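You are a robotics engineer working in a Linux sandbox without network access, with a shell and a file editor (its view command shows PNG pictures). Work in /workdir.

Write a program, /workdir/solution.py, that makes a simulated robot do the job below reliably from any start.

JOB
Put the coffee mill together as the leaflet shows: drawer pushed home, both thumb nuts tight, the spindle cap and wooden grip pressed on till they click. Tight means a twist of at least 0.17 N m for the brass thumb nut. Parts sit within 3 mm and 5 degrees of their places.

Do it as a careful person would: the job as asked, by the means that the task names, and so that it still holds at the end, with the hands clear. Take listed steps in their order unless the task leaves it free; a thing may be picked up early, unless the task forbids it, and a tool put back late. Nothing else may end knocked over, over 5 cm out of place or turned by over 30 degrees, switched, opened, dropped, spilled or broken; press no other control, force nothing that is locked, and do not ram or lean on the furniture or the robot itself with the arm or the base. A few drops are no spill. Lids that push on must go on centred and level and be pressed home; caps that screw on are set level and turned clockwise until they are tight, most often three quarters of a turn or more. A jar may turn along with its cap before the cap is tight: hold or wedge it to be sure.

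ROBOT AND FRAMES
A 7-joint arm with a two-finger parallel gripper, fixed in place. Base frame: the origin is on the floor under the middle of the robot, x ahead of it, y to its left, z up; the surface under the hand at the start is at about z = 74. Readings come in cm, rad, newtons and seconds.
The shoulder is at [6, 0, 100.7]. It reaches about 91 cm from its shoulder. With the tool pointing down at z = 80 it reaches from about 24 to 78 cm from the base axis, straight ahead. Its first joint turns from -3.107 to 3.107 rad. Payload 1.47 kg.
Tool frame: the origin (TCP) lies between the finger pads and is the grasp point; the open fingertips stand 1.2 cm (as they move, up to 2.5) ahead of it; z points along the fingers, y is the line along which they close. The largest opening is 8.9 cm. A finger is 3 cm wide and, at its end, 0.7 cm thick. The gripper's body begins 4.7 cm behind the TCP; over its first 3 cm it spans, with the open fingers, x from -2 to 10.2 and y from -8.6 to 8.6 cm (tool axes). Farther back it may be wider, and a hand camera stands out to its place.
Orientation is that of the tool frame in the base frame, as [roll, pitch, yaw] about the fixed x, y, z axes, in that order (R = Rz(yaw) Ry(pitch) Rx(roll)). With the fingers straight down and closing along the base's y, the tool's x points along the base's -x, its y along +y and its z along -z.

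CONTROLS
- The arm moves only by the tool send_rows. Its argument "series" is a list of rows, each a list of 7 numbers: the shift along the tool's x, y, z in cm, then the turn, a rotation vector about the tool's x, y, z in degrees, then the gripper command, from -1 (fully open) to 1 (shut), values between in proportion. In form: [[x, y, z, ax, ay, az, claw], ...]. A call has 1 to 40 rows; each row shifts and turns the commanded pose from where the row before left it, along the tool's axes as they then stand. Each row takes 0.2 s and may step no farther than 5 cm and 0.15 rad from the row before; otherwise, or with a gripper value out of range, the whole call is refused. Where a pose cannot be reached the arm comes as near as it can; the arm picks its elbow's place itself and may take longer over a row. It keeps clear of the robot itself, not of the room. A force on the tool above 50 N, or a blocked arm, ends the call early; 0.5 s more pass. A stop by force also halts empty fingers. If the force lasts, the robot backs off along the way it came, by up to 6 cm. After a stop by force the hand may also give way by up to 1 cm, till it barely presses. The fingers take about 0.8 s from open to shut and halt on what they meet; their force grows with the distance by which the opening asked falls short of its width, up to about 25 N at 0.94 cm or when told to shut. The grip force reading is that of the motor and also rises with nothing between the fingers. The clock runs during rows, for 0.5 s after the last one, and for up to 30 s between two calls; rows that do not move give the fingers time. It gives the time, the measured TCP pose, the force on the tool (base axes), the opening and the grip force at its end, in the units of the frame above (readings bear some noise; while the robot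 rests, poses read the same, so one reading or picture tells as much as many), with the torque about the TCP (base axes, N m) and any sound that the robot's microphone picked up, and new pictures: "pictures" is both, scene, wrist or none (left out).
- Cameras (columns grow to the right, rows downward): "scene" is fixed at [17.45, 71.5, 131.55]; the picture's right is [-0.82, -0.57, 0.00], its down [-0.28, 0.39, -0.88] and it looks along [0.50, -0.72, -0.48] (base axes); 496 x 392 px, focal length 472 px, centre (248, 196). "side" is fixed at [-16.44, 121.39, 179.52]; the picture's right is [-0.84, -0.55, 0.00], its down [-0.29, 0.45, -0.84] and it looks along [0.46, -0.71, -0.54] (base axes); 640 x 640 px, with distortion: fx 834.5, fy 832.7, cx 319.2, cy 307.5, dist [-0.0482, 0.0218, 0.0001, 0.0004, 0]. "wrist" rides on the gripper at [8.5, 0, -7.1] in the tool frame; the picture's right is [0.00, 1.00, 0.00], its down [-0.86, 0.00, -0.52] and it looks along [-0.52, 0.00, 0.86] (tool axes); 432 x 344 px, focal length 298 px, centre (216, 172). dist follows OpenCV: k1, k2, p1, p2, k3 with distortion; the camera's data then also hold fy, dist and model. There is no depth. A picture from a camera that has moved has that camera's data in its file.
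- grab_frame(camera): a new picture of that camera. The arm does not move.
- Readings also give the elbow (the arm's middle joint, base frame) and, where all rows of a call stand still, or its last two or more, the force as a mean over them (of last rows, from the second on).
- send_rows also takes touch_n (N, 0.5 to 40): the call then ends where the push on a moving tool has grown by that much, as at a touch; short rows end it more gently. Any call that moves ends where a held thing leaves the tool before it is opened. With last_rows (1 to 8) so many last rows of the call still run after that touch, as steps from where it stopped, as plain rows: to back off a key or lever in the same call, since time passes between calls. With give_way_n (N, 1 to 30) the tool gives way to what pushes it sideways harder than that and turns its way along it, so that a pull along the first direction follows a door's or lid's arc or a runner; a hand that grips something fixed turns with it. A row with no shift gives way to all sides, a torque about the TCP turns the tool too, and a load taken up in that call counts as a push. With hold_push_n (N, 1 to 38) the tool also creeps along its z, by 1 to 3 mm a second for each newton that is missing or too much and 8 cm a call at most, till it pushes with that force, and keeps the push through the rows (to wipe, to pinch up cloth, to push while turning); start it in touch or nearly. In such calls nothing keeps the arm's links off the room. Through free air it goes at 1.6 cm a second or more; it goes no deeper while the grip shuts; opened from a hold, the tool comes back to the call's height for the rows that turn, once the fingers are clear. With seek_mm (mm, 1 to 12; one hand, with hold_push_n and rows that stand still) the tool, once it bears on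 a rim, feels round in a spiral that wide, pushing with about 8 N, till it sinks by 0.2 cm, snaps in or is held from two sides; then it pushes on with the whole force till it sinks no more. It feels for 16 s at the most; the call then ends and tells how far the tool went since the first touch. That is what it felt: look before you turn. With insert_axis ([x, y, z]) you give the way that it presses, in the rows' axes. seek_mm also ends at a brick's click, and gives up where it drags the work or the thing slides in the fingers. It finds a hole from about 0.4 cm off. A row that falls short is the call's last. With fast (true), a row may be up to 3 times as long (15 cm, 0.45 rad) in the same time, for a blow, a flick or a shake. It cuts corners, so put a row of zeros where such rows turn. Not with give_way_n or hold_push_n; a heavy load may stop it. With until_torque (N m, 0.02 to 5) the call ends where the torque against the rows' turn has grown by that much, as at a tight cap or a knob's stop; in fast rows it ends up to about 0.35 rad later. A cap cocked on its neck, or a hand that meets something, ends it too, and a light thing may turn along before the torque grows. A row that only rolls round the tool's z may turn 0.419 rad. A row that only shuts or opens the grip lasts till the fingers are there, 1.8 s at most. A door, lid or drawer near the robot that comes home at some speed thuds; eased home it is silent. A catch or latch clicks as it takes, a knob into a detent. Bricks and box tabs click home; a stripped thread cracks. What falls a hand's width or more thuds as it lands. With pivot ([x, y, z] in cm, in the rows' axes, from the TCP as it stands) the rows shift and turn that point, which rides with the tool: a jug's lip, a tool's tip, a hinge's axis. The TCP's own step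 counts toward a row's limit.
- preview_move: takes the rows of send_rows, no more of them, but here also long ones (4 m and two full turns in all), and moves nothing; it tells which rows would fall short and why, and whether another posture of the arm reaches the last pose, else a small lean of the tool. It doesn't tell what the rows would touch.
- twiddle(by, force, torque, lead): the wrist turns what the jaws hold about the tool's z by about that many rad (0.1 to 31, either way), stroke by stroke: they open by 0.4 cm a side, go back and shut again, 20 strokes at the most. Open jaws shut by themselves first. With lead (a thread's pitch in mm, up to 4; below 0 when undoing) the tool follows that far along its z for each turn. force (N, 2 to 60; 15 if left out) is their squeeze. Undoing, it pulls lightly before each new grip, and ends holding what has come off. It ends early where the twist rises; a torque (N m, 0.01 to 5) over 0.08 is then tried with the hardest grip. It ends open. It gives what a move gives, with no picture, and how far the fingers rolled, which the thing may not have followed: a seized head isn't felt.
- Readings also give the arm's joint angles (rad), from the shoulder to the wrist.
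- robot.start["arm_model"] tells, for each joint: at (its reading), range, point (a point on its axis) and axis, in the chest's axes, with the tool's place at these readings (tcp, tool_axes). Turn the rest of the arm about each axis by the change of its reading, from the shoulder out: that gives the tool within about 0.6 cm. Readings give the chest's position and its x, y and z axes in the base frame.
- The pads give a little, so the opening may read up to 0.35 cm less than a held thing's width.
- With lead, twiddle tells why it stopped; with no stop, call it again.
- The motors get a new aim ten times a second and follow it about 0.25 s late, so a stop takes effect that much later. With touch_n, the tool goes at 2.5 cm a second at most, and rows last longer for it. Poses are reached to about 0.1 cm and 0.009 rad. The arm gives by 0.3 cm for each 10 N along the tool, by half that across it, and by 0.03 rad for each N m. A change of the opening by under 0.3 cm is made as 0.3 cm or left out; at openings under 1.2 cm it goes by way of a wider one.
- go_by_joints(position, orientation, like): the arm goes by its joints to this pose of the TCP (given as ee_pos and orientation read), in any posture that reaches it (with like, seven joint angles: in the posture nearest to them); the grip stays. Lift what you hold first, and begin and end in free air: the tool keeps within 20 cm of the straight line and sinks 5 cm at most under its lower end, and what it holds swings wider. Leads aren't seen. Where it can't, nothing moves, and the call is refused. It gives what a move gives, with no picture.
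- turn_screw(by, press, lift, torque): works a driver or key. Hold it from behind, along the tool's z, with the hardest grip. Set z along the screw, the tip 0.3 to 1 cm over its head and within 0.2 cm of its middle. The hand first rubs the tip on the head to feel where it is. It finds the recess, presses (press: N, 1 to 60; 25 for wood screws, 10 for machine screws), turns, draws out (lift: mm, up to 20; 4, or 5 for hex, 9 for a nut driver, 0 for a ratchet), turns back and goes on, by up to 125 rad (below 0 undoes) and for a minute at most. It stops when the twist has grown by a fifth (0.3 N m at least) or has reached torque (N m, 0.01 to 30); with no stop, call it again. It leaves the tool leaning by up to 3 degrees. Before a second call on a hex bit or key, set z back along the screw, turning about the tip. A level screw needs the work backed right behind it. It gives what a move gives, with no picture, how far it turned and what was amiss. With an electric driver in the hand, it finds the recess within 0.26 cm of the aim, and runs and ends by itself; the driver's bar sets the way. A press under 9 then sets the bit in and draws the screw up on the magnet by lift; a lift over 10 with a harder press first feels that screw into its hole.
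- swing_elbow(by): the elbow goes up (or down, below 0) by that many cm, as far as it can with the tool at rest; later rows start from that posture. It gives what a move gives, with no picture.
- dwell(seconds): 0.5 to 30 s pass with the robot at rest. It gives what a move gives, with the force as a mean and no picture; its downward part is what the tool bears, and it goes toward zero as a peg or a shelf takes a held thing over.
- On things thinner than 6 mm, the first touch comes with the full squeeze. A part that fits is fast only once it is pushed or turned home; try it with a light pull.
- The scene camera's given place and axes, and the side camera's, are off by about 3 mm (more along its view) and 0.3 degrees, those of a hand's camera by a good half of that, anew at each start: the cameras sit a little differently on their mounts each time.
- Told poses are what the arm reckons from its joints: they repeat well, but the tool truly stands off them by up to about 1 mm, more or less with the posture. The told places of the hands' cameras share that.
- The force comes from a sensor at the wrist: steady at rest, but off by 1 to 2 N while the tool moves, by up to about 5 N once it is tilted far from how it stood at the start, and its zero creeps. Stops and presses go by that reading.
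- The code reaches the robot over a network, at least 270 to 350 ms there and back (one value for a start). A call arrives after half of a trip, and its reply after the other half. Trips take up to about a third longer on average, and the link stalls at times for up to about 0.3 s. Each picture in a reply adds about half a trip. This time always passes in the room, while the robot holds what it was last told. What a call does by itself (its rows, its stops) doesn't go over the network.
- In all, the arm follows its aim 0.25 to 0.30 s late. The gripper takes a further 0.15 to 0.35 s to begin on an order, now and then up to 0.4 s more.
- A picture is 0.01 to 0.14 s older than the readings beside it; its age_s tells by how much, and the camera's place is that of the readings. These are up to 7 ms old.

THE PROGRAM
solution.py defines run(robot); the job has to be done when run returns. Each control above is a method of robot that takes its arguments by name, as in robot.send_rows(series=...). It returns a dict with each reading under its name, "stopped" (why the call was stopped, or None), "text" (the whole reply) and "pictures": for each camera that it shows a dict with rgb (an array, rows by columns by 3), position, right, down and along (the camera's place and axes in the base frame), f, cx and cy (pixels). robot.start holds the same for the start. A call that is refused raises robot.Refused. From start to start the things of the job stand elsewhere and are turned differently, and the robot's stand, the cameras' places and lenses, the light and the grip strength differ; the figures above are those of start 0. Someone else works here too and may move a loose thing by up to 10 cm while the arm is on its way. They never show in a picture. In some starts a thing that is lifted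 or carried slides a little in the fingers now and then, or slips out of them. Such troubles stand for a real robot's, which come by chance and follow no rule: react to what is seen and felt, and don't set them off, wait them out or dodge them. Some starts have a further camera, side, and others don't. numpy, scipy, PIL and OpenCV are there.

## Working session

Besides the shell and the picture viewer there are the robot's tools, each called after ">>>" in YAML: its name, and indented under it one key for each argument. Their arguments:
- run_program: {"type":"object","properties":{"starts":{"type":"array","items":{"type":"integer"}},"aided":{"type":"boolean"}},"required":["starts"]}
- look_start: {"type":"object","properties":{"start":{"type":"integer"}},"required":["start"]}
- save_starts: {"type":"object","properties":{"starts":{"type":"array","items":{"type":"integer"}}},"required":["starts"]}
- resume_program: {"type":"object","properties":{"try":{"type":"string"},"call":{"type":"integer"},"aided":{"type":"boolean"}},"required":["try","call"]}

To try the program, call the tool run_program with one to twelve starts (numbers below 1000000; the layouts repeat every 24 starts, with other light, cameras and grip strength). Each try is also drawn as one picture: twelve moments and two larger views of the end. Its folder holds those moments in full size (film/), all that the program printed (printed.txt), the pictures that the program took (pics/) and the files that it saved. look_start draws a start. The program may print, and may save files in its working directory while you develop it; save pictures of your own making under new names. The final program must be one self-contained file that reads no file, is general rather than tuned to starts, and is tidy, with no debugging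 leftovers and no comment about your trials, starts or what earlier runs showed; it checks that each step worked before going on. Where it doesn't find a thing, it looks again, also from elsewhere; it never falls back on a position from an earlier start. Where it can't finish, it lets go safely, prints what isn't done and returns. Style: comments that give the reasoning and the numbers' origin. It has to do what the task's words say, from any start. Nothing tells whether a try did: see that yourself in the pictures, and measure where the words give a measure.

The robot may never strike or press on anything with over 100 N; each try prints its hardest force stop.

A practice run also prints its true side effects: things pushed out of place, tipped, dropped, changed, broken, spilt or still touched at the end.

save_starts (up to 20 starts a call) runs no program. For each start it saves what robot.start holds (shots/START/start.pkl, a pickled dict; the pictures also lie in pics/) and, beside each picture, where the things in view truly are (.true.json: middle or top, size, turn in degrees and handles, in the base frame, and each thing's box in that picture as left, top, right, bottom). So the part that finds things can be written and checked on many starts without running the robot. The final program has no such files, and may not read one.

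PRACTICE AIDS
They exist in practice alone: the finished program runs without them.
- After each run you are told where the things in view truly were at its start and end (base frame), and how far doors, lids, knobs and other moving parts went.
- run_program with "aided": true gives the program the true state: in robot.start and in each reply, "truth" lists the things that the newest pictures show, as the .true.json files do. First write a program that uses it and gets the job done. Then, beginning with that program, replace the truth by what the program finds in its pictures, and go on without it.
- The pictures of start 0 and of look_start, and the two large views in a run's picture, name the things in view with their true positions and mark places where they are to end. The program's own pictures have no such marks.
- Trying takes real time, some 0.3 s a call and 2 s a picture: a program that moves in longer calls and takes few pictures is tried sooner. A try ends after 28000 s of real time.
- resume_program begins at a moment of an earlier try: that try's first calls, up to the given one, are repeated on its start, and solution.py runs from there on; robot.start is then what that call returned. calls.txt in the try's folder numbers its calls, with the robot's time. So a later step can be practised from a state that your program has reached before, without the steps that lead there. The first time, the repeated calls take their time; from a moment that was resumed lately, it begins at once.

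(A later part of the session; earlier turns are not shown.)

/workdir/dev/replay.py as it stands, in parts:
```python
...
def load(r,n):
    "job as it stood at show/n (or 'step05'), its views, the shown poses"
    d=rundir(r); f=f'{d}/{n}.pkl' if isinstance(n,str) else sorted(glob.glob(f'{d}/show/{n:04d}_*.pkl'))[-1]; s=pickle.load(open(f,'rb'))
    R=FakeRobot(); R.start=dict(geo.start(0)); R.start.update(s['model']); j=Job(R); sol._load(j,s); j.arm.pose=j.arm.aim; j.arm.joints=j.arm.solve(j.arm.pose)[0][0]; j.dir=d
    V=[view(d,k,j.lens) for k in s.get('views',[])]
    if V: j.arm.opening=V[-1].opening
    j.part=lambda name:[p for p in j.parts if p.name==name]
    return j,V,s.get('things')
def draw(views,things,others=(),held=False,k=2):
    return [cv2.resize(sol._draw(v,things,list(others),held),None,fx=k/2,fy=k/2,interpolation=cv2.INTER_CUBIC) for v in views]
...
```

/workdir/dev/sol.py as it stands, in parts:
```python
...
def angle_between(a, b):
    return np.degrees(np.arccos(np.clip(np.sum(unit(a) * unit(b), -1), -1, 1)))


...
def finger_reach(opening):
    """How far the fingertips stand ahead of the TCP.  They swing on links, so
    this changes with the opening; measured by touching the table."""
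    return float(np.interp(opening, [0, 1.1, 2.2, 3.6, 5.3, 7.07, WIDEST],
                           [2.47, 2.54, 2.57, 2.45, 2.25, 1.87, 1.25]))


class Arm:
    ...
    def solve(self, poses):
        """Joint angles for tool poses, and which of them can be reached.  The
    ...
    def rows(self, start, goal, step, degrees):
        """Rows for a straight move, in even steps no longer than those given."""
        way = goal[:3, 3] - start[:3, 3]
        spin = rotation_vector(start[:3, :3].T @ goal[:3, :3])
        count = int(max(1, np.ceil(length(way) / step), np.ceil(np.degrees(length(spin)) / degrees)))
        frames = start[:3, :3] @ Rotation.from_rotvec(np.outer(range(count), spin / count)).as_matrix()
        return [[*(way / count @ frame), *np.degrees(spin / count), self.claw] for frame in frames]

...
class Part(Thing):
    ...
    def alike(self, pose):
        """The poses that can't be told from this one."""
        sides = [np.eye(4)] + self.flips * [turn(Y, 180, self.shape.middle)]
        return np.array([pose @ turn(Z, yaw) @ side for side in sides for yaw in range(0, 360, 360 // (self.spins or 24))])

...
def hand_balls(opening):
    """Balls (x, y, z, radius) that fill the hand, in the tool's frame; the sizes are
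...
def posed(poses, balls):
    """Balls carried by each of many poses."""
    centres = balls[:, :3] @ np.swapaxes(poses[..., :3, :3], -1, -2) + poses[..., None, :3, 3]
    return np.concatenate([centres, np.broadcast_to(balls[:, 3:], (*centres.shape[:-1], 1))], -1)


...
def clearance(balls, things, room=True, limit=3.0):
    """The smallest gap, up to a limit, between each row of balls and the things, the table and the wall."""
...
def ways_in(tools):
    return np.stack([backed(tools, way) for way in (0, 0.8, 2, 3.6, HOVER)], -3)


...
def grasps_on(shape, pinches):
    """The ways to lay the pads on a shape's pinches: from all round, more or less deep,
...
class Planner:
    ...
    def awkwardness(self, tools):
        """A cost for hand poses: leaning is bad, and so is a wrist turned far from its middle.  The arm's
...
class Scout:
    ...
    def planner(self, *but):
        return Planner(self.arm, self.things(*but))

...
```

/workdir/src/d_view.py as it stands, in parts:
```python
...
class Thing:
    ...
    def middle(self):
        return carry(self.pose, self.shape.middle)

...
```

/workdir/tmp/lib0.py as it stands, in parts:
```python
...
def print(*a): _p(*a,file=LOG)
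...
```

```bash
cd /workdir; cat src/g_parts.py src/h_scout.py; cat dev/replay.py; cat tmp/t1.py
```

```text
# ---------------------------------------------------------------- the parts and their seats

def both_ways(width, foot, top, across, cost=0.0):
    return [Pinch(width, foot, top, side * np.array(across), cost) for side in (1, -1)]


def barrel(shape, width, foot, top):
    """A round part is pinched by its widest band or, if it lies in a tight spot, by its two ends."""
    middle, half = shape.middle, 0.4 * width * X
    return [Pinch(width, foot, top), Pinch(2 * middle[2], middle - half, middle + half, Z, 30)]


def new_parts():
    """The mill's parts.  Large and plain ones come first, since what is found is left out of later
    searches.  The widths are what the fingers read on them; a pinch far from the weight costs more."""
    rim = both_ways(0.66, (4.95, 0, 2.95), (5.38, 0, 4.2), (1.25, 0, -0.43)) + [Pinch(5.3, 0, 1.1, Y, 20)]
    bar = [pinch for x in (0, -2, 2, -3.6, 3.6) for pinch in both_ways(2.2, (x, 0, 0), (x, 0, 0.8), Y, 0.5 * abs(x))]
    bar += [pinch for x in (-2.6, 2.6) for pinch in both_ways(0.8, (x, -1.1, 0.4), (x, 1.1, 0.4), Z, 15)]
    hub = [Pinch(2.4, 0.05, 1.3, Y), Pinch(2.4, 0.05, 1.3, -Y, 3)]     # on the arm's side, the camera can't see the spindle
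    hub += both_ways(1.14, (3.3, 0, 0.55), (3.3, 0, 1.2), Y, 4) + both_ways(0.64, (THROW, 0, 1.4), (THROW, 0, 3.1), X, 6)
    knob = [Pinch(1.41, (0, KNOB, 0.9), (0, KNOB, 2.05), turn(Z, yaw)[:3, 0]) for yaw in range(0, 360, 45)]
    knob += [pinch for x in (0, -0.9, 0.9) for pinch in both_ways(4.35, (x - 0.6, 3.37, 0.5), (x + 0.6, 3.37, 0.5), Y, 8)]
    knob += [pinch for x in (-3, 3) for pinch in both_ways(0.72, (x, 1.4, 0.36), (x, 4, 0.36), Z, 15)]
    walls = [pinch for x in (0, -2.6, 2.6) for pinch in both_ways(0.99, (x, -0.5, 3.0), (x, -0.5, 4.8), Y, 0.4 * abs(x))]
    walls += [pinch for x in (-4.38, 4.38) for y in (2.0, 5.5, 9) for pinch in both_ways(0.48, (x, y, 2), (x, y, 4), X, 3)]
    walls += both_ways(0.48, (0, 11.06, 2), (0, 11.06, 4), Y, 3)
    pillar, nut = barrel(PILLAR, 1.6, 0, 4.7), barrel(NUT, 2.4, 0.4, 1.4)
    return [Part("hopper", HOPPER, BRASS, rim, lies=45),
            Part("bridge", BRIDGE, BLACK, bar, spins=2, flips=True),
            Part("crank", CRANK, BLACK, hub, spins=1),
            *(Part("lid", LID, WOOD, knob, spins=1) for _ in range(2)),
            Part("drawer", DRAWER, WOOD, walls, spins=1),
            Part("washer", WASHER, RED, barrel(WASHER, 2.8, 0, 0.4), flips=True),
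            Part("wheel", WHEEL, STEEL, barrel(WHEEL, 4.0, 0, 0.8), flips=True),
            Part("burr", BURR, DULL_STEEL, barrel(BURR, 4.2, 0.05, 2.55), flips=True),
            Part("spindle", SPINDLE, DULL_STEEL, [Pinch(0.8, 4.8, 10.4)], lies=85),
            Part("collar", COLLAR, STEEL, barrel(COLLAR, 2.2, 0, 0.8), flips=True),
            Part("spring", SPRING, STEEL, barrel(SPRING, 1.6, 0, 1.95), flips=True),
            *(Part("pillar", PILLAR, BRASS, pillar, flips=True) for _ in range(2)),
            Part("bush", BUSH, BRONZE, barrel(BUSH, 2.4, 0.8, 1.5) + [Pinch(1.3, 0, 0.8, Y, 15)], lies=55),
            *(Part("nut", NUT, PALE_BRASS, nut) for _ in range(2)),
            Part("cap", CAP, BRASS, barrel(CAP, 1.76, 0, 1.2)),
            Part("grip", GRIP, WOOD, barrel(GRIP, 2.76, 2.2, 3.4), lies=82)]


TIP, STUD_TOP = 19.3, 15.9      # heights in the mill of the spindle's and the studs' ends
DRAWER_OUT = 4.5                # the drawer is let go this far out; its weight is then over the mill's foot
TIGHT = 0.17                    # N m, from the task

# A height in the mill at which a part's foot has to find an opening, the thing
# that it must fit there, and how far to the back of its seat it should pass.
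Gate = namedtuple("Gate", "height guide aside", defaults=[0.0])


class Step:
    """A step of the leaflet: a part, its seat in the mill's frame, and its gates.  A part that slides down by
    itself is let go `drop` above its seat, which keeps the fingertips off the mill.  One that has
    to be screwed or pressed goes in freely only to `proud` above it.  Twisting helps a tight one in.
    It counts as seated if pictures show it less than `slack` short."""

    def __init__(self, name, seat, *gates, drop=0.0, proud=0.0, twist=0, slack=0.22):
        self.name, self.seat, self.drop, self.proud, self.twist = name, seat, drop, proud, twist
        self.slack = 0.44 if proud else slack   # a click or the torque tells more than a picture
        self.gates = [Gate(*gate) for gate in gates]


ON_TIP, ON_STUD = (TIP, "spindle"), (STUD_TOP, "mill")
STEPS = [Step("drawer", shift(0, -6.5, 1.15)),
         Step("burr", shift(z=7.8), (9.3, "mill"), drop=0.45),
         Step("spindle", shift(z=6.02), (10.4, "mill"), (7.6, "mill"), slack=0.5),      # beside its bearing it is 1.4 short
         Step("spring", shift(z=10.4), ON_TIP, drop=0.45),
         Step("collar", shift(z=12.35), ON_TIP, drop=0.3),
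         *(Step("pillar", shift(x, 0, 9.0), ON_STUD) for x in (-STUD, STUD)),
         Step("hopper", shift(z=9.35), (TIP, "mill"), (10.4, "burr")),
         Step("bridge", shift(z=13.7), ON_TIP, ON_STUD),
         Step("bush", shift(z=13.75), ON_TIP, (14.5, "bridge"), twist=16),
         *(Step("nut", shift(x, 0, 14.5), ON_STUD, proud=0.8) for x in (-STUD, STUD)),
         *(Step("lid", shift(z=13.25) @ turn(Z, yaw), (15.2, "hopper", 0.3), slack=0.13) for yaw in (0, 180)),
         Step("wheel", shift(z=15.3), ON_TIP, drop=0.3),
         Step("washer", shift(z=16.1), ON_TIP, drop=0.3),
         Step("crank", shift(z=16.55), ON_TIP, twist=24),    # the hexagons have 9 degrees of play to either side
         Step("cap", shift(z=18.2), ON_TIP, proud=0.1),
         Step("grip", shift(THROW, 0, 17.85), (19.75, "crank"), proud=0.1)]


# ---------------------------------------------------------------- knowing where things are

class Scout:
    """Moves the hand among the things on the table, and keeps track of where they are."""

    def __init__(self, robot):
        self.robot, self.arm = robot, Arm(robot)
        self.lens = Lens(robot.start["pictures"]["wrist"], self.arm.pose)
        self.parts, self.boards, self.others = new_parts(), [], []
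        self.mill = Thing(MILL)
        self.held = self.grasp = self.hold = None   # the part in the fingers, their grasp, its pose in the tool's frame
        self.gauged = True                          # whether the last picture bore that pose out

    def things(self, *but):
        return [thing for thing in (*self.boards, self.mill, *self.others, *self.parts)
                if thing.pose is not None and thing is not self.held and thing not in but]

    def planner(self, *but):
        return Planner(self.arm, self.things(*but))

    def look(self):
        return View(self.robot.grab_frame(camera="wrist")["pictures"]["wrist"], self.lens, self.arm.opening)

    def feel(self):
        """Note where the held part now is, and make sure that it is still between the pads."""
        if self.held is None:
            return
        part = self.held
        part.pose = self.arm.pose @ self.hold
        if "left the tool" in self.arm.stopped:
            self.arm.grip(0)    # the fingers close in on it again if it only slid
        if self.arm.opening < 0.25:
            self.held = None
            part.lose()
            raise Trouble(f"the {part.name} slipped out of the fingers")

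    def move(self, *goals, **options):
        """Glide, and go on after a stop that only came from a hitch in the grip.  True if nothing was met."""
        for _ in range(4):
            arrived = self.arm.glide(*goals, **options)
            hitch = "left the tool" in self.arm.stopped
            self.feel()
            if not hitch or len(goals) > 1:
                break
        return arrived

    def travel(self, goal):
        """Go to a pose by a way that is clear of all known things."""
        for _ in range(4):
            balls = hand_balls(round(self.arm.opening, 1))
            if self.held:
                balls = np.r_[balls, dots(carry(self.hold, self.held.shape.skin))]
            route = self.planner().route(goal, balls)
            LOG("route", goal[:3, 3], route and len(route))  #D
            if route is None:
                raise Trouble("there is no clear way for the hand")
            if all(self.arm.jump(joints) for joints in route):
                return self.feel()
            why = self.arm.stopped
            self.feel()
            if "left the tool" not in why:
                break
        raise Trouble(f"the arm was stopped on its way: {why}")

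    def aimed(self, attitudes, eyes):
        """Tool poses with these attitudes that bring the camera to these points."""
        tools = np.array(attitudes)
        tools[..., :3, 3] = eyes - tools[..., :3, :3] @ self.lens.mount[:3, 3]
        return tools

    def survey(self):
        """Pictures of the whole table from three arcs round the shoulder.  The camera stays 34 cm
        above it, where a picture spans 50 cm, and the fingertips 20 cm, above all that stands there."""
        start = raised(self.arm.pose, max(0, 110 - self.arm.pose[2, 3]) * Z)
        if self.mill.pose is None:
            self.arm.jump(self.arm.solve(start)[0][0])      # the elbow may start out low and to one side
        views, sense = [], -1 if self.arm.pose[1, 3] > 0 else 1
        for radius, pitch, span, count in ((44, 22, 54, 5), (60, 28, 54, 8), (76, 45, 49, 8)):
            for bearing in sense * np.linspace(-span, span, count):
                eye = self.arm.shoulder * [1, 1, 0] + radius * turn(Z, bearing)[:3, 0] + 108 * Z
                self.travel(self.aimed(hand_down(bearing, pitch), eye))
                if self.arm.opening < WIDEST - 0.2:
                    self.arm.grip(WIDEST)
                views.append(self.look())
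            sense = -sense
        return views

    def look_at(self, thing, count=2, distance=None, views=()):
        """Add to some pictures of a thing till there are so many, from directions well apart.
        At the usual distance the thing fills the picture's middle, just beyond the fingertips."""
        views, distance = list(views), distance or 15 + 0.7 * thing.shape.size
        points = carry(thing.pose, thing.shape.core[:16])
        attitudes = np.array([hand_down(yaw, pitch) for yaw in range(0, 360, 20) for pitch in (-12, 0, 15, 30, 45)] * 4)
        sights, farther = (attitudes @ self.lens.mount)[:, :3, 2], np.repeat([0, 3, 7, 13], len(attitudes) // 4)
        eyes = thing.middle - (distance + farther[:, None]) * sights
        tools, planner = self.aimed(attitudes, eyes), self.planner()
        costs = 0.15 * planner.awkwardness(tools) + farther / 3
        free = np.isfinite(costs) & (clearance(posed(tools, hand_balls(WIDEST)), planner.things, limit=2.1) > 2)
        eyes, sights, tools, costs = eyes[free], sights[free], tools[free], costs[free]
        if not len(tools):
            raise Trouble("the camera can't get near enough")
        joints = self.arm.solve(tools)[0]
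        costs += planner.stretching(tools[:, None])
        checked = np.zeros(len(tools), bool)
        while len(views) < count:
            effort = 0.6 * np.abs(joints - self.arm.joints).max(1)
            for view in views:
                effort += 8 * np.maximum(0, 1 - angle_between(sights, thing.middle - view.camera[:3, 3]) / 50)
            while not checked[best := np.argmin(costs + effort)]:
                checked[best] = True
                costs[best] += 6 * hidden(points, eyes[best], self.things(thing)).mean()
            if not np.isfinite(costs[best]):
                raise Trouble("the camera can't get near enough")
            self.travel(tools[best])
            if self.arm.opening < WIDEST - 0.2:
                self.arm.grip(WIDEST)
            views.append(self.look())
        return views

    def take_stock(self):
        """Find all that is on the table, and learn the camera's errors on the way."""
        views = self.survey()
        learn_table_tint(self.lens, views)
        self.boards, self.mill = find_boards(views), find_mill(views)
        calibrate(self.lens, views, [*self.boards, self.mill], [self.mill])
        self.others = [find_leaflet(views, self.boards[1])]
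        self.others += find_clutter(views, [self.mill, *self.others])
        find_parts(self.parts, views, self.things(), [board.middle for board in self.boards])
        close = self.look_at(self.mill, 5, 23)
        face_front(self.mill, close)
        calibrate(self.lens, views + close, [*self.boards, self.mill], self.things(*self.boards))
        face_front(self.mill, close)
        for part in self.parts:         # wood on the bare table, say, is hard to tell from afar
            if part.pose is None:
                self.inspect(part, self.search_table(part, views))
        LOG("lens", self.lens.error[:3, 3], np.degrees(rotation_vector(self.lens.error)), "missing", [p.name for p in self.parts if p.pose is None])  #D
        SHOW("mill", close, [self.mill], self.things())  #D

    def place_mill(self, pose):
        """What is on the mill goes along with it."""
        for part in self.parts:
            if part.seat is not None:
                part.pose = pose @ inverse(self.mill.pose) @ part.pose
        self.mill.pose = pose

    def refit_mill(self, views, doubt=0.3, reaches=(4, 2.5, 2, 1.5), guess=None):
        mill = Thing(MILL, self.mill.pose if guess is None else guess)
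        worth = fit(mill, views, self.things(self.mill) + [self.held] * bool(self.held),
                    (doubt, doubt, 0.001, 0.001, 0.001, 10 * doubt), reaches=reaches)
        LOG("mill", round(worth, 2), "moved", mill.pose[:2, 3] - self.mill.pose[:2, 3], round(heading(mill.pose[:3, 0]) - heading(self.mill.pose[:3, 0]), 1))  #D
        if worth > FAIR:
            self.place_mill(mill.pose)
        return worth > FAIR

    def search_mill(self, views, reach, swing):
        """Look for the mill within some distance and angle of where it was."""
        offsets = lattice(reach, 0.3)
        guesses = [best_shift(MILL, self.mill.pose @ turn(Z, yaw), views, offsets) for yaw in range(-swing, swing + 1, 2)]
        return self.refit_mill(views, 1.0, (8, 5, 3, 2), max(guesses, key=first)[1])

    def check_mill(self):
        """Make sure of where the mill stands; it may have been pushed, or moved by someone."""
        if not self.refit_mill(self.look_at(self.mill, 2, 26), 1.0, (8, 5, 3, 2)):
            self.search_mill(self.look_at(self.mill, 3, 36), 12, 44)
            if not self.refit_mill(self.look_at(self.mill, 2, 26), 1.0, (8, 5, 3, 2)):
                raise Trouble("the mill is not where it was")

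    def confirm(self, part, views):
        """Fit a loose part afresh in close pictures, and give the score.  From afar, a small one that lies may pass for upright."""
        others, guess = self.things(part), Thing(part.shape, part.pose)
        fit(guess, views, others, (1, 1, 0.5, 15, 15, 15), reaches=(8, 5, 3, 2, 1.5))
        found = [(belief(part, guess.pose, views, others), guess.pose)]
        if found[0][0] < (0.8 if part.shape.size < 2.5 else SURE):
            place = np.array([*part.middle[:2], carry(part.pose, part.shape.skin)[:, 2].min() + 0.9])
            found += [locate(part, views, others, [place], upright, 4) for upright in (True, False)]
        worth, part.pose = max(found, key=first)
        part.settle()
        LOG("confirm", part.name, [round(f[0], 2) for f in found], part.middle, round(tilt_of(part.pose)))  #D
        SHOW("confirm_" + part.name, views, [part], others)  #D
        return worth - 0.15 * sum(length(part.middle - phantom) < 1.5 for phantom in part.phantoms)

    def suspects(self, part, views, places):
        """The few poses at these places that the pictures speak for at all, the likeliest first."""
        others = self.things(part)
        LOG("search", part.name, part.last)  #D
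        found = [max((locate(part, views, others, [place], upright, 3) for upright in (True, False)), key=first)
                 for place in places]
        LOG("suspects", part.name, [(round(w, 2), carry(p, part.shape.middle).round()) for w, p in sorted(found, key=first)[::-1][:4] if w])  #D
        return [pose for worth, pose in sorted(found, key=first)[::-1][:3] if worth > 0.3]

    def search_near(self, part):
        views = self.look_at(Thing(CAP, shift(*part.last[:2], TABLE + 1)), 4, 32)
        return self.suspects(part, views, seeds(part, views, self.things(), TABLE + 1.5, [part.last], 8))

    def search_on_mill(self, part):
        """A part may lie on the mill at any height, so the search starts from each spot where a small ball would rest."""
        spots = self.mill.pose[:3, 3] + lattice(9, 1.2 + 0.8 * part.shape.size)
        columns = spots[:, None] + np.arange(17, 0, -0.4)[:, None] * Z
        gaps = clearance(dots(columns.reshape(-1, 3))[:, None], self.things(), limit=0.6).reshape(len(spots), -1)
        spots = columns[np.arange(len(spots)), np.argmax(gaps < 0.5, 1)] + 0.6 * Z
        return self.suspects(part, self.look_at(Thing(CAP, self.mill.pose @ shift(z=11)), 4, 22), spots)

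    def search_table(self, part, views=None):
        views, homes = views or self.survey(), [thing.middle for thing in (*self.boards, self.mill)]
        return self.suspects(part, views, seeds(part, views, self.things(), TABLE + 1.5, homes, 16))

    def inspect(self, part, poses):
        """Look closely at poses till one is clearly the part's, and else take the best.
        Gives the pictures that show it there, or None."""
        best = FAIR, None, None
        for pose in poses:
            try:
                part.pose = pose
                worth = self.confirm(part, views := self.look_at(part))
                best = max(best, (worth, part.pose, views), key=first)
            except Trouble as trouble:
                print(f"No close look for the {part.name}:", trouble)
            part.pose = None
            if best[0] > CLEAR:
                break
        part.pose = best[1]
        return best[2]

    def find(self, part):
        """Get close pictures of a loose part.  If it isn't where it was, look ever farther round for it."""
        if part.pose is not None:
            part.last = part.middle
            if views := self.inspect(part, [part.pose]):
                return views
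        searches = [self.search_table, self.search_on_mill]
        if part.last is not None:
            searches = [self.search_near] + searches
            if length((part.last - self.mill.middle)[:2]) < 14:
                searches = searches[-1:] + searches[:-1]

        def leads():
            for search in searches:
                try:
                    yield from search(part)
                except Trouble as trouble:
                    print(f"A search for the {part.name} was given up:", trouble)

        if views := self.inspect(part, leads()):
            return views
        raise Trouble(f"the {part.name} is nowhere to be seen")
import sys,glob,pickle; sys.path.insert(0,'/workdir/dev'); sys.path.insert(0,'/workdir/tmp')
import sol; from sol import *
import geo; from geo import tile
class FakeRobot:
    class Refused(Exception): pass
def rundir(r):
    return sorted(glob.glob(f'/workdir/runs/*{r}'))[-1]
def view(d,n,lens):
    v=pickle.load(open(f'{d}/views/{n:04d}.pkl','rb'))
    w=View(dict(rgb=cv2.imdecode(v['png'],1),position=v['told'][:3,3],right=v['told'][:3,0],down=v['told'][:3,1],along=v['told'][:3,2],f=v['f'],cx=v['centre'][0]+.5,cy=v['centre'][1]+.5),lens,v['opening'])
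    w.number=n; w.truth=v['truth']; return w
def load(r,n):
    "job as it stood at show/n (or 'step05'), its views, the shown poses"
    d=rundir(r); f=f'{d}/{n}.pkl' if isinstance(n,str) else sorted(glob.glob(f'{d}/show/{n:04d}_*.pkl'))[-1]; s=pickle.load(open(f,'rb'))
    R=FakeRobot(); R.start=dict(geo.start(0)); R.start.update(s['model']); j=Job(R); sol._load(j,s); j.arm.pose=j.arm.aim; j.arm.joints=j.arm.solve(j.arm.pose)[0][0]; j.dir=d
    V=[view(d,k,j.lens) for k in s.get('views',[])]
    if V: j.arm.opening=V[-1].opening
    j.part=lambda name:[p for p in j.parts if p.name==name]
    return j,V,s.get('things')
def draw(views,things,others=(),held=False,k=2):
    return [cv2.resize(sol._draw(v,things,list(others),held),None,fx=k/2,fy=k/2,interpolation=cv2.INTER_CUBIC) for v in views]
sol._log=sys.stdout; sol.SHOW=lambda *a,**k:None
import resource,atexit; atexit.register(lambda:print('peak MB',resource.getrusage(0).ru_maxrss//1024))
import sys; sys.path.insert(0,'/workdir/dev')
from replay import *
j,V,T=load('037_start179',944); arm=j.arm; g=j.part('grip')[0]
print(arm.limits.T, arm.shoulder)
b=heading(g.middle-arm.shoulder)
for lean in (20,30,40,50,60,70,80):
    rs=np.arange(70,92,.25); tools=np.array([shift(*(arm.shoulder*[1,1,0]+r*turn(Z,b)[:3,0]+76.5*Z))@hand_down(b,lean) for r in rs])
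    q,ok=arm.solve(tools); conv=length(arm.forward(q)[0][:,:3,3]-tools[:,:3,3])<.05
    st=length(tools[:,:3,3]-25*tools[:,:3,2]-arm.shoulder)
    print(lean,'ok to',rs[ok].max(),'q',q[ok][-1],'stretch %.1f'%st[ok][-1],'conv to',rs[conv].max(),q[conv][-1][[3,5]])
P=j.planner(g); print(g.pose, j.others[0].pose, j.boards[1].pose[:2,3])
starts=g.alike(g.pose); G=grasps_on(g.shape,g.pinches); rows=[]
for gr in G:
    tools=starts@gr.tool; corner=tools[:,2,3]+finger_reach(gr.width)*tools[:,2,2]-1.5*np.abs(tools[:,2,0]); a=P.awkwardness(tools)
    for k in np.nonzero(np.isfinite(a)&(corner>74.05))[0]:
        rows.append((gr,tools[k],a[k]))
print(len(rows))
tools=np.array([r[1] for r in rows]); q,ok=arm.solve(tools); print('reach',ok.sum())
for (gr,t,a),qq in zip(itertools.compress(rows,ok),q[ok]):
    c=P.crowding(ways_in(t[None]),gr.opening)[0]; s=P.stretching(np.array([[t,backed(t,6),raised(t,3*Z)]]))[0]
    if np.isfinite(c) or np.isfinite(s): print('g%.1f a%.1f c%.1f s%.1f'%(gr.cost,a,c,s),round(angle_between(t[:3,2],-Z)),qq)
```

```bash
cd /workdir; export OMP_NUM_THREADS=1 OPENBLAS_NUM_THREADS=1
cat > tmp/t2.py <<'E'
import sys; sys.path.insert(0,'/workdir/dev')
from replay import *
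j,V,T=load('037_start179',944); arm=j.arm; g=j.part('grip')[0]
P=j.planner(g); print(g.pose, g.middle,'\n', j.others[0].pose, len(j.others), [ (o.middle.round(1), o.shape.bounds.round(1).tolist()) for o in j.others])
print(V[-1].truth)
starts=g.alike(g.pose); G=grasps_on(g.shape,g.pinches); rows=[]
for gr in G:
    tools=starts@gr.tool; corner=tools[:,2,3]+finger_reach(gr.width)*tools[:,2,2]-1.5*np.abs(tools[:,2,0]); a=P.awkwardness(tools)
    for k in np.nonzero(np.isfinite(a)&(corner>74.05))[0]:
        rows.append((gr,tools[k],a[k]))
tools=np.array([r[1] for r in rows]); q,ok=arm.solve(tools); print('reach',ok.sum())
out=[]
for (gr,t,a),qq in zip(itertools.compress(rows,ok),q[ok]):
    b=posed(ways_in(t[None]),hand_balls(gr.opening))
    gt=clearance(b,[],True).min()
    gs=[clearance(b,[th],False).min() for th in P.things]
    k=int(np.argmin(gs))
    out.append((min(gt,gs[k]),gt,gs[k],k,gr.width,gr.cost,round(angle_between(t[:3,2],-Z)),qq[3]))
for o in sorted(out)[::-1][:15]: print(np.round(o,2))
print([ (i,getattr(t,'name',None),t.middle.round(1)) for i,t in enumerate(P.things)][:6])
cv2.imwrite('tmp/a.png',np.hstack(draw(V,[g],P.things))[...,::-1])
E
python tmp/t2.py
```

```text
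[[ -0.33   0.42  -0.85  76.83]
 [  0.05  -0.89  -0.46 -52.31]
 [ -0.94  -0.19   0.28  74.47]
 [  0.     0.     0.     1.  ]] [ 75.14 -53.23  75.02] 
 [[  1.     0.     0.    80.09]
 [  0.     1.     0.   -36.2 ]
 [  0.     0.     1.    74.  ]
 [  0.     0.     0.     1.  ]] 2 [(array([ 89.2, -36.2,  87.6]), [[-0.2, -21.2, -0.0], [18.5, 21.2, 27.2]]), (array([43.8, 66.8, 76. ]), [[34.0, 54.0, 0.0], [53.5, 79.5, 4.0]])]
[{'name': 'coffee mill', 'centre': [55.8, -6.2, 81.9], 'size': [17.6, 16.0, 15.9], 'yaw': -89.0, 'tilt': 0, 'foot_top_z': [74.0, 89.9]}, {'name': 'ring burr', 'centre': [55.9, -6.1, 83.1], 'size': [4.2, 4.2, 2.6], 'yaw': 51.0, 'tilt': 0, 'foot_top_z': [81.8, 84.4]}, {'name': 'mill spindle', 'centre': [55.9, -6.1, 86.7], 'size': [2.6, 2.6, 13.3], 'yaw': -90.0, 'tilt': 1, 'foot_top_z': [80.0, 93.3]}, {'name': 'coil spring', 'centre': [55.8, -6.0, 85.4], 'size': [1.6, 1.6, 2.0], 'yaw': -115.0, 'tilt': 1, 'foot_top_z': [84.4, 86.4]}, {'name': 'spring collar', 'centre': [55.9, -6.1, 86.8], 'size': [2.2, 2.2, 0.8], 'yaw': -107.0, 'tilt': 1, 'foot_top_z': [86.4, 87.2]}, {'name': 'bean hopper', 'centre': [55.9, -6.2, 85.5], 'size': [11.1, 11.1, 4.2], 'yaw': -10.0, 'tilt': 0, 'foot_top_z': [83.4, 87.6]}, {'name': 'brass pillar', 'centre': [56.0, -12.9, 85.3], 'size': [1.6, 1.6, 4.7], 'yaw': -116.0, 'tilt': 0, 'foot_top_z': [83.0, 87.7]}, {'name': 'hopper lid', 'centre': [52.7, -6.2, 88.4], 'size': [10.9, 4.4, 2.3], 'yaw': 91.0, 'tilt': 0, 'foot_top_z': [87.2, 89.5]}, {'name': 'brass pillar', 'centre': [55.8, 0.6, 85.3], 'size': [1.6, 1.6, 4.7], 'yaw': 92.0, 'tilt': 0, 'foot_top_z': [83.0, 87.7]}, {'name': 'hopper lid', 'centre': [59.2, -6.0, 88.4], 'size': [10.9, 4.4, 2.3], 'yaw': -89.0, 'tilt': 0, 'foot_top_z': [87.2, 89.5]}, {'name': 'iron bridge', 'centre': [56.0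, -6.1, 88.1], 'size': [16.0, 2.2, 0.8], 'yaw': 91.0, 'tilt': 0, 'foot_top_z': [87.7, 88.5]}, {'name': 'bearing bush', 'centre': [55.9, -6.0, 88.5], 'size': [2.4, 2.4, 1.5], 'yaw': -146.0, 'tilt': 0, 'foot_top_z': [87.8, 89.3]}, {'name': 'setting wheel', 'centre': [55.9, -6.0, 89.7], 'size': [4.0, 4.0, 0.8], 'yaw': -115.0, 'tilt': 0, 'foot_top_z': [89.3, 90.1]}, {'name': 'fibre washer', 'centre': [55.9, -6.0, 90.3], 'size': [2.8, 2.8, 0.4], 'yaw': -82.0, 'tilt': 0, 'foot_top_z': [90.1, 90.5]}, {'name': 'crank handle', 'centre': [55.8, -10.1, 92.0], 'size': [10.5, 2.4, 3.2], 'yaw': -90.0, 'tilt': 3, 'foot_top_z': [90.1, 93.9]}, {'name': 'mill drawer', 'centre': [53.7, -6.2, 77.6], 'size': [10.8, 14.5, 4.8], 'yaw': -89.0, 'tilt': 0, 'foot_top_z': [75.2, 80.0]}]
reach 262
[-0.61 -0.61  1.39  1.    2.76  5.93 46.    0.84]
[-0.61 -0.61  1.39  1.    2.76  4.05 46.    0.84]
[-0.64 -0.64  1.89  1.    2.76  8.13 50.    0.71]
[-0.64 -0.64  1.89  1.    2.76  4.54 50.    0.71]
[-0.67 -0.67  1.72  1.    2.76  6.33 46.    0.84]
[-0.67 -0.67  1.72  1.    2.76  4.45 46.    0.84]
[-0.68 -0.68  1.07  1.    2.76  7.61 47.    0.72]
[-0.68 -0.68  1.07  1.    2.76  7.45 47.    0.72]
[-0.76 -0.76  1.02  1.    2.76  4.88 46.    0.8 ]
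[-0.76 -0.76  1.02  1.    2.76  3.   46.    0.8 ]
[-0.78 -0.78  0.92  1.    2.76  2.98 47.    0.69]
[-0.78 -0.78  0.92  1.    2.76  2.81 47.    0.69]
[-0.8  -0.8   1.11  1.    2.76  4.43 46.    0.84]
[-0.8  -0.8   1.11  1.    2.76  2.55 46.    0.84]
[-0.83 -0.83  1.28  1.    2.76  4.   46.    0.8 ]
[(0, None, array([63.4, 21.1, 75.1])), (1, None, array([ 63.4, -32.9,  74.9])), (2, None, array([55.7, -6.1, 82. ])), (3, None, array([ 89.2, -36.2,  87.6])), (4, None, array([43.8, 66.8, 76. ])), (5, 'hopper', array([55.8, -6. , 85.5]))]
peak MB 113
```

```bash
cd /workdir; cat src/c_shapes.py | sed -n 1,243p | grep -n "LEAFLET\|BOARD\|^GRIP" -A6 | head -80; grep -n "def find_leaflet" -A28 src/e_find.py; grep -n "class Part" -A60 src/*.py | cut -d- -f3- | head -80
```

```text
228:GRIP = lathe((0.36, 0), (0.95, 0), (0.95, 1.55), (1.38, 2.2), (1.42, 2.8), (1.38, 3.4), (1.0, 3.9), (0.6, 4.0),
229-             (0, 4.0), (0, 2.4), (0.36, 2.4))
230-
231-# The parts are laid out on two green boards; the left one has pegs, pedestals
232-# and two rails.  Green on green shows no edges to speak of.
233:BOARD = 0.8
234-SLAB = Solid(np.concatenate([arc(0.8, x * 14.7, y * 12.7, a, a + 90, 5) for x, y, a in
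235:                             ((1, 1, 0), (-1, 1, 90), (-1, -1, 180), (1, -1, 270))]), (0, BOARD))
236:LEFT_BOARD = Shape(
237-    SLAB, Solid(tube(0.45, 0.95, 2.2), at=shift(6, -10.5), dark=True),
238-    post(-0.5, -6.5, 0.7, 1.4, dark=True), post(-7, -8, 1.0, 1.4, dark=True),
239-    *(post(x, y, 0.32, 1.9, dark=True) for x, y in ((-0.5, 10.5), (-0.5, 5), (-0.5, -1), (-6.5, -1), (-0.5, -6.5), (-7, -8))),
240-    *(Solid(box(-14.6, -10.4, y - 0.4, y + 0.4), (0, 1.6), dark=True) for y in (-3.5, 3.5)))
241:RIGHT_BOARD = Shape(SLAB, post(-11.5, 9, 0.8, 1.5, dark=True), post(-11.5, 9, 0.32, 1.85, dark=True))
242-# The leaflet is an A3 sheet that leans back at 60 degrees on a stand behind the right board.
243:LEAFLET = Shape(Solid([(-0.2, 0), (18.5, 0), (15.6, 27.2)], (-21.2, 21.2), at=turn(X, 90)))
127:def find_leaflet(views, board):
128-    """The leaflet's foot runs along the far edge of the right board."""
129-    pose, offsets = shift(*board.pose[:2, 3], TABLE) @ shift(16.3, -3), lattice(6, 0.3)
130-    scores = sum(view.sweep(LEAFLET, pose, offsets) for view in nearest_views(views, pose[:3, 3] + 8 * Z, 5))
131-    return Thing(LEAFLET, shift(*offsets[scores.argmax()]) @ pose)
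132-
133-
134-def find_clutter(views, things):
135-    """Things such as cloths that have no part in the job: patches in neither the table's
136-    nor the boards' colour, and larger than any part.  Each is boxed in 4 cm high."""
137-    share, seen = colour_share(views, [OAK, GREEN], TABLE + 1, things)
138-    foreign = ndimage.gaussian_filter(np.float32((share < 0.3) & (seen > 0)), 2.5) > 0.6
139-    outlines = [cv2.convexHull(patch)[:, 0] for patch in patches(foreign, 160)]
140-    return [Thing(Shape(Solid(outline, (0, 4))), shift(z=TABLE)) for outline in outlines]
141-
142-
143-def find_mill(views):
144-    """The mill has the only wide black disc; its edges then tell how it is turned."""
145-    disc = np.float32(length(np.dstack(np.mgrid[-8:9, -8:9])) < 8.5)
146-    blackness = cv2.filter2D(colour_share(views, [BLACK], TABLE + 9.3)[0], -1, disc / disc.sum())
147-    place = np.array([*GRID.reshape(-1, 2)[blackness.argmax()], TABLE])
148-    views, offsets = nearest_views(views, place + 9 * Z, 7), lattice(1.5, 0.3)
149-    scores = np.array([sum(view.sweep(MILL, shift(*place) @ turn(Z, yaw), offsets) for view in views)
150-                       for yaw in range(0, 180, 3)])
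151-    yaw, offset = np.unravel_index(scores.argmax(), scores.shape)
152-    mill = Thing(MILL, shift(*place + offsets[offset]) @ turn(Z, 3 * yaw))
153-    if face_front(mill, views) < 0.35:
154-        raise Trouble("the mill is not in sight")
155-    return mill
src/e_find.py:35:class Part(Thing):
    """A part of the mill, with the places where the fingers can pinch it.  It looks the
    same at `spins` turns round its axis (0: at every turn), and with `flips` also
    upside down.  Fallen over, it leans by `lies` degrees."""

    def __init__(self, name, shape, colour, pinches, spins=0, flips=False, lies=90):
        super().__init__(shape)
        self.name, self.colour, self.pinches = name, colour, tuple(pinches)
        self.spins, self.flips, self.lies = spins, flips, lies
        self.last = None        # where it was last known to be
        self.moves = 0          # how often it was moved to get a better grasp
        self.phantoms = []      # where it seemed to be, till the fingers closed on nothing
        self.seat = None        # its place in the mill's frame, once it is on the mill

    def lose(self):
        self.last, self.pose, self.seat = self.middle, None, None

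    def alike(self, pose):
        """The poses that can't be told from this one."""
        sides = [np.eye(4)] + self.flips * [turn(Y, 180, self.shape.middle)]
        return np.array([pose @ turn(Z, yaw) @ side for side in sides for yaw in range(0, 360, 360 // (self.spins or 24))])

    def settle(self):
        """A fit tells a small part's lean only to a few degrees, so one that nearly stands or lies flat is taken to do so."""
        tilt = tilt_of(self.pose)
        for flat in (0, 180) + (90,) * (self.lies == 90):
            if self.shape.size < 2.5 and abs(flat - tilt) < 6.5:
                self.pose = turn(np.cross(Z, self.pose[:3, 2]), flat - tilt, self.middle) @ self.pose

    def likelihood(self, pose):
        """Most parts stand upright, or nearly so on a board's edge; few lean oddly."""
        tilt = min(tilt_of(pose), 180 - tilt_of(pose)) if self.flips else tilt_of(pose)
        return 1.0 if tilt < 20 else 0.95 if abs(tilt - self.lies) < 15 else 0.85

    def attitudes(self, upright):
        """Turns to try in a search, so close together that no edge is over 3 mm off."""
        step = min(20, np.degrees(0.6 / self.shape.size))

        def angles(span):
            return np.linspace(0, span, int(np.ceil(span / step)), False)

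        if self.spins:
            sides = [(X, 0)] if upright else [(X, 90), (X, -90), (X, 180), (X, 155), (Y, 90), (Y, -90), (Y, 168)]
            return [turn(Z, yaw) @ turn(*side) for side in sides for yaw in angles(360 / self.spins)]
        if upright:             # a wide part may stand with one side on a board's edge
            return [np.eye(4)] + [turn(Z, yaw) @ turn(Y, 11) for yaw in range(0, 360, 30) if 1.9 < self.shape.bounds[1, 0]]
        tilts = np.r_[angles(90)[1:], 90, [] if self.flips else 180 - angles(90)]
        return [turn(Z, yaw / max(0.02, np.sin(np.radians(tilt)))) @ turn(Y, tilt)
                for tilt in tilts for yaw in angles(360 * max(0.02, np.sin(np.radians(tilt))))]


def colour_share(views, colours, z, things=()):
    """For each point of the grid at a height, the share of pictures that show it in
    one of these colours, and the number of pictures that show it past the things."""
    points = np.dstack([GRID, np.full(GRID.shape[:2], z)])
    right, seen = np.zeros(GRID.shape[:2]), np.zeros(GRID.shape[:2])
    for view in views:
        pixels = view.project(points)[0]
        shown, tints = view.pick(view.area_beside(things), pixels), view.tint(pixels)
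        seen += shown
        right += shown & np.any([within(tints, colour) for colour in colours], 0)
```

View /workdir/tmp/a.png

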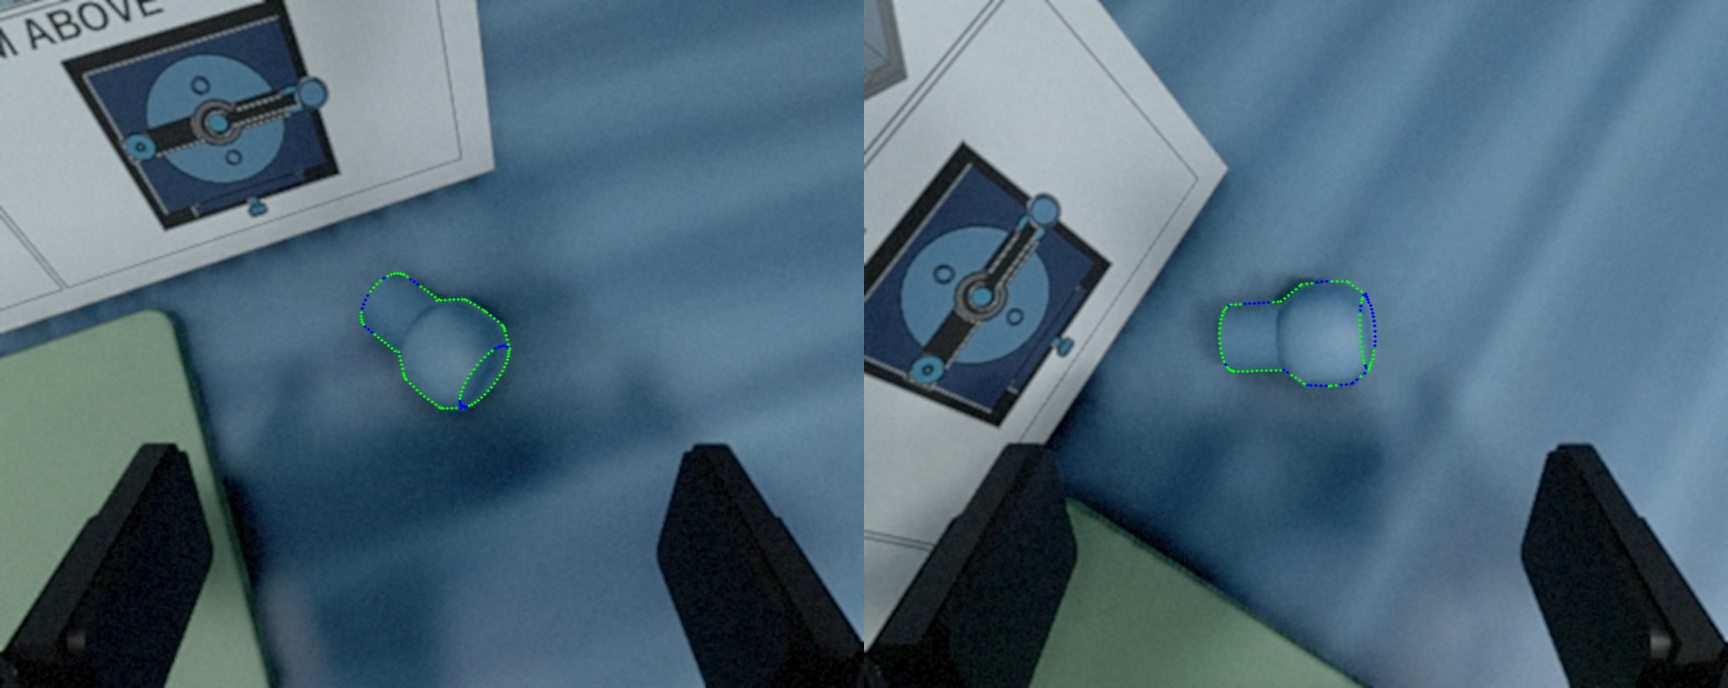

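```bash
cd /workdir; grep -n "confirm grip\|TROUBLE\|plan grip" runs/037_start179/log.txt | tail -30; grep -h "confirm grip" runs/03[347]_*/log.txt | head -70; ls runs | grep -i "131\|107\|start11$"
```

```text
995:1864.6 #981 confirm grip [0.62, 0.0, 0.63] [ 75.13 -53.22  75.03] 74
996:1864.6 #981 plan grip 24.0 None
997:1864.6 #981 TROUBLE the fingers can't get at the grip
1008:1908.3 #999 confirm grip [0.6, 0.0, 0.6] [ 75.15 -53.25  74.96] 74
1009:1908.3 #999 plan grip 24.0 None
1010:1908.3 #999 TROUBLE the fingers can't get at the grip
1021:1947.3 #1016 confirm grip [0.66, 0.41, 0.55] [ 75.14 -53.23  75.06] 74
1022:1947.3 #1016 plan grip 24.0 None
1023:1947.3 #1016 TROUBLE the fingers can't get at the grip
1034:1993.5 #1035 confirm grip [0.64, 0.0, 0.64] [ 75.14 -53.22  75.04] 74
1035:1993.5 #1035 plan grip 24.0 None
1036:1993.5 #1035 TROUBLE the fingers can't get at the grip
1047:2034.4 #1053 confirm grip [0.62, 0.0, 0.63] [ 75.13 -53.23  75.07] 74
1048:2034.4 #1053 plan grip 24.0 None
1049:2034.4 #1053 TROUBLE the fingers can't get at the grip
1060:2078.7 #1072 confirm grip [0.63, 0.0, 0.64] [ 75.09 -53.22  75.02] 74
1061:2078.7 #1072 plan grip 24.0 None
1062:2078.7 #1072 TROUBLE the fingers can't get at the grip
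1073:2119.6 #1090 confirm grip [0.6, 0.0, 0.61] [ 75.13 -53.24  75.03] 74
1074:2119.6 #1090 plan grip 24.0 None
1075:2119.6 #1090 TROUBLE the fingers can't get at the grip
1086:2161.3 #1107 confirm grip [0.67, 0.0, 0.65] [ 75.12 -53.22  75.07] 74
1087:2161.3 #1107 plan grip 24.0 None
1088:2161.3 #1107 TROUBLE the fingers can't get at the grip
1099:2204.7 #1126 confirm grip [0.63, 0.0, 0.64] [ 75.14 -53.23  75.04] 74
1100:2204.7 #1126 plan grip 24.0 None
1101:2204.7 #1126 TROUBLE the fingers can't get at the grip
1112:2245.8 #1144 confirm grip [0.56, 0.0, 0.5] [ 75.13 -53.23  75.07] 74
1113:2245.8 #1144 plan grip 24.0 None
1114:2245.8 #1144 TROUBLE the fingers can't get at the grip
1864.7 #993 confirm grip [0.59, 0.0, 0.59] (array([ 48.77, -47.57,  75.38]), 89)
1930.5 #1031 confirm grip [0.0, 0.0, 0.0] (array([ 56.03, -19.78,  99.56]), 1)
1974.2 #1045 confirm grip [0.34, 0.23, 0.22] (array([ 52.64, -10.46,  87.12]), 110)
1981.2 #1049 confirm grip [0.48, 0.31, 0.48] (array([ 55.83, -11.02,  91.48]), 178)
2005.5 #1058 confirm grip [0.49, 0.26, 0.5] (array([ 55.8 , -11.01,  91.51]), 177)
2030.4 #1067 confirm grip [0.49, 0.27, 0.48] (array([ 55.82, -11.03,  91.5 ]), 177)
2058.0 #1077 confirm grip [0.45, 0.19, 0.45] (array([ 55.84, -10.98,  91.5 ]), 176)
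2083.9 #1086 confirm grip [0.37, 0.06, 0.51] (array([ 55.84, -11.  ,  91.47]), 177)
2108.8 #1095 confirm grip [0.39, 0.27, 0.39] (array([ 55.85, -11.02,  91.56]), 177)
2148.4 #1107 confirm grip [0.43, 0.25, 0.43] (array([ 55.85, -11.04,  91.47]), 178)
2173.1 #1116 confirm grip [0.4, 0.24, 0.38] (array([ 55.81, -11.05,  91.53]), 177)
2214.7 #1132 confirm grip [0.24, 0.29, 0.38] (array([ 55.75, -11.04,  91.6 ]), 177)
2221.4 #1136 confirm grip [0.03, 0.18, 0.42] (array([ 55.81, -11.02,  91.55]), 177)
2227.3 #1140 confirm grip [0.44, 0.1, 0.42] (array([ 55.83, -11.02,  91.55]), 177)
2252.6 #1149 confirm grip [0.43, 0.25, 0.44] (array([ 55.82, -10.98,  91.49]), 177)
2278.3 #1158 confirm grip [0.5, 0.25, 0.5] (array([ 55.84, -10.98,  91.45]), 177)
1754.3 #945 confirm grip [0.46, 0.0, 0.69] (array([ 59.41, -38.58,  76.14]), 87)
1793.6 #966 confirm grip [0.23, 0.0, 0.63] (array([ 37.45, -38.69,  75.24]), 78)
1870.4 #1010 confirm grip [0.62, 0.62, 0.62] (array([ 56.21, -15.03,  93.45]), 3)
1718.2 #908 confirm grip [0.27, 0.0, 0.7] (array([ 51.12, -44.93,  76.11]), 87)
2596.9 #1424 confirm grip [0.41, 0.0, 0.69] (array([ 66.26, -40.46,  76.16]), 87)
2660.8 #1463 confirm grip [0.64, 0.63, 0.64] (array([ 40.03, -22.17,  75.94]), 3)
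2713.1 #1496 confirm grip [0.14, 0.14, 0.18] (array([ 56.42, -17.61,  93.15]), 21)
2753.5 #1509 confirm grip [0.45, 0.17, 0.35] (array([58.19, -9.03, 86.37]), 133)
2792.9 #1521 confirm grip [0.17, 0.2, 0.51] (array([56.39, -8.03, 86.2 ]), 121)
2838.2 #1533 confirm grip [0.09, 0.15, 0.24] (array([55.45, -5.24, 86.29]), 36)
2880.5 #1546 confirm grip [0.49, 0.38, 0.41] (array([55.74, -8.69, 85.89]), 54)
2927.7 #1558 confirm grip [0.01, 0.47, 0.19] (array([ 57.12, -11.31,  88.49]), 11)
2971.6 #1568 confirm grip [0.01, 0.2, 0.17] (array([ 59.93, -11.66,  90.06]), 10)
3014.9 #1583 confirm grip [0.18, 0.0, 0.26] (array([ 48.63, -11.16,  78.23]), 119)
3021.8 #1587 confirm grip [0.58, 0.06, 0.58] (array([ 56.31, -11.38,  91.41]), 177)
3048.9 #1597 confirm grip [0.16, 0.36, 0.47] (array([ 55.5 , -11.08,  90.27]), 75)
3089.9 #1606 confirm grip [0.22, 0.0, 0.51] (array([ 56.36, -11.39,  91.43]), 176)
3117.7 #1616 confirm grip [0.55, 0.28, 0.47] (array([ 56.32, -11.35,  91.35]), 178)
2502.1 #1125 confirm grip [0.34, 0.0, 0.67] (array([ 52.92, -55.81,  76.18]), 91)
2539.0 #1146 confirm grip [0.6, 0.0, 0.61] (array([ 38.16, -48.2 ,  75.34]), 76)
2638.5 #1201 confirm grip [0.54, 0.54, 0.57] (array([ 55.2 , -24.89,  93.32]), 10)
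2684.3 #1225 confirm grip [0.18, 0.28, 0.29] (array([ 55.4 , -24.72,  94.86]), 150)
2725.6 #1239 confirm grip [0.71, 0.03, 0.01] (array([ 55.64, -13.2 ,  85.92]), 68)
2772.6 #1249 confirm grip [0.5, 0.03, 0.19] (array([ 55.87, -13.55,  85.91]), 58)
2818.8 #1259 confirm grip [0.42, 0.11, 0.37] (array([ 56.17, -13.58,  85.97]), 54)
2855.2 #1271 confirm grip [0.32, 0.33, 0.31] (array([ 55.78, -16.48,  91.52]), 4)
2861.2 #1275 confirm grip [0.18, 0.26, 0.39] (array([ 55.86, -16.3 ,  91.57]), 173)
2870.8 #1280 confirm grip [0.2, 0.34, 0.26] (array([ 53.13, -16.47,  86.92]), 18)
2893.4 #1293 confirm grip [0.06, 0.0, 0.18] (array([ 24.64, -11.7 ,  75.96]), 12)
2906.8 #1300 confirm grip [0.13, 0.0, 0.15] (array([ 72.01, -27.96,  75.61]), 99)
3015.5 #1363 confirm grip [0.54, 0.55, 0.55] (array([ 55.13, -24.92,  93.39]), 2)
3056.5 #1386 confirm grip [0.18, 0.0, 0.39] (array([ 55.1 , -25.71,  94.42]), 108)
3095.2 #1398 confirm grip [0.0, 0.3, 0.17] (array([56.07, -9.26, 88.22]), 5)
3101.5 #1402 confirm grip [0.47, 0.33, 0.45] (array([ 55.82, -16.32,  91.34]), 178)
3125.1 #1410 confirm grip [0.44, 0.26, 0.31] (array([ 55.83, -16.3 ,  91.39]), 177)
3149.0 #1418 confirm grip [0.44, 0.07, 0.43] (array([ 55.74, -16.3 ,  91.45]), 174)
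2478.0 #1332 confirm grip [0.7, 0.0, 0.7] (array([ 50.75, -25.18,  75.32]), 87)
2620.1 #1413 confirm grip [0.0, 0.0, 0.0] (array([55.81, -5.77, 97.95]), 5)
2662.2 #1428 confirm grip [0.46, 0.12, 0.43] (array([55.68,  3.98, 91.41]), 178)
2686.6 #1436 confirm grip [0.43, 0.34, 0.38] (array([55.74,  3.97, 91.48]), 178)
2709.2 #1444 confirm grip [0.08, 0.32, 0.43] (array([55.76,  3.97, 91.56]), 177)
2748.8 #1462 confirm grip [0.46, 0.21, 0.47] (array([55.71,  3.98, 91.58]), 178)
2772.8 #1470 confirm grip [0.06, 0.33, 0.47] (array([55.69,  3.9 , 91.47]), 178)
2797.8 #1478 confirm grip [0.2, 0.28, 0.31] (array([55.39,  3.62, 91.62]), 84)
2838.4 #1491 confirm grip [0.57, 0.22, 0.46] (array([57.1 ,  0.64, 86.03]), 93)
2879.4 #1500 confirm grip [0.56, 0.0, 0.49] (array([57.18,  0.58, 86.19]), 106)
2920.3 #1509 confirm grip [0.17, 0.24, 0.26] (array([55.52, -0.1 , 85.4 ]), 89)
2957.9 #1523 confirm grip [0.01, 0.01, 0.55] (array([55.71,  3.86, 91.36]), 179)
2984.2 #1532 confirm grip [0.1, 0.18, 0.38] (array([55.59,  3.88, 91.47]), 176)
3025.0 #1548 confirm grip [0.01, 0.21, 0.31] (array([54.86,  4.76, 91.94]), 134)
3030.6 #1552 confirm grip [0.03, 0.16, 0.43] (array([55.7 ,  3.88, 91.52]), 177)
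2532.3 #1285 confirm grip [0.7, 0.2, 0.7] [ 48.76 -47.62  75.32] 89
2600.9 #1325 confirm grip [0.56, 0.55, 0.57] [ 43.85 -42.18  76.01] 7
2946.6 #1487 confirm grip [0.07, 0.0, 0.16] [ 84.91 -20.14  77.68] 166
029_start107
033_start131
```

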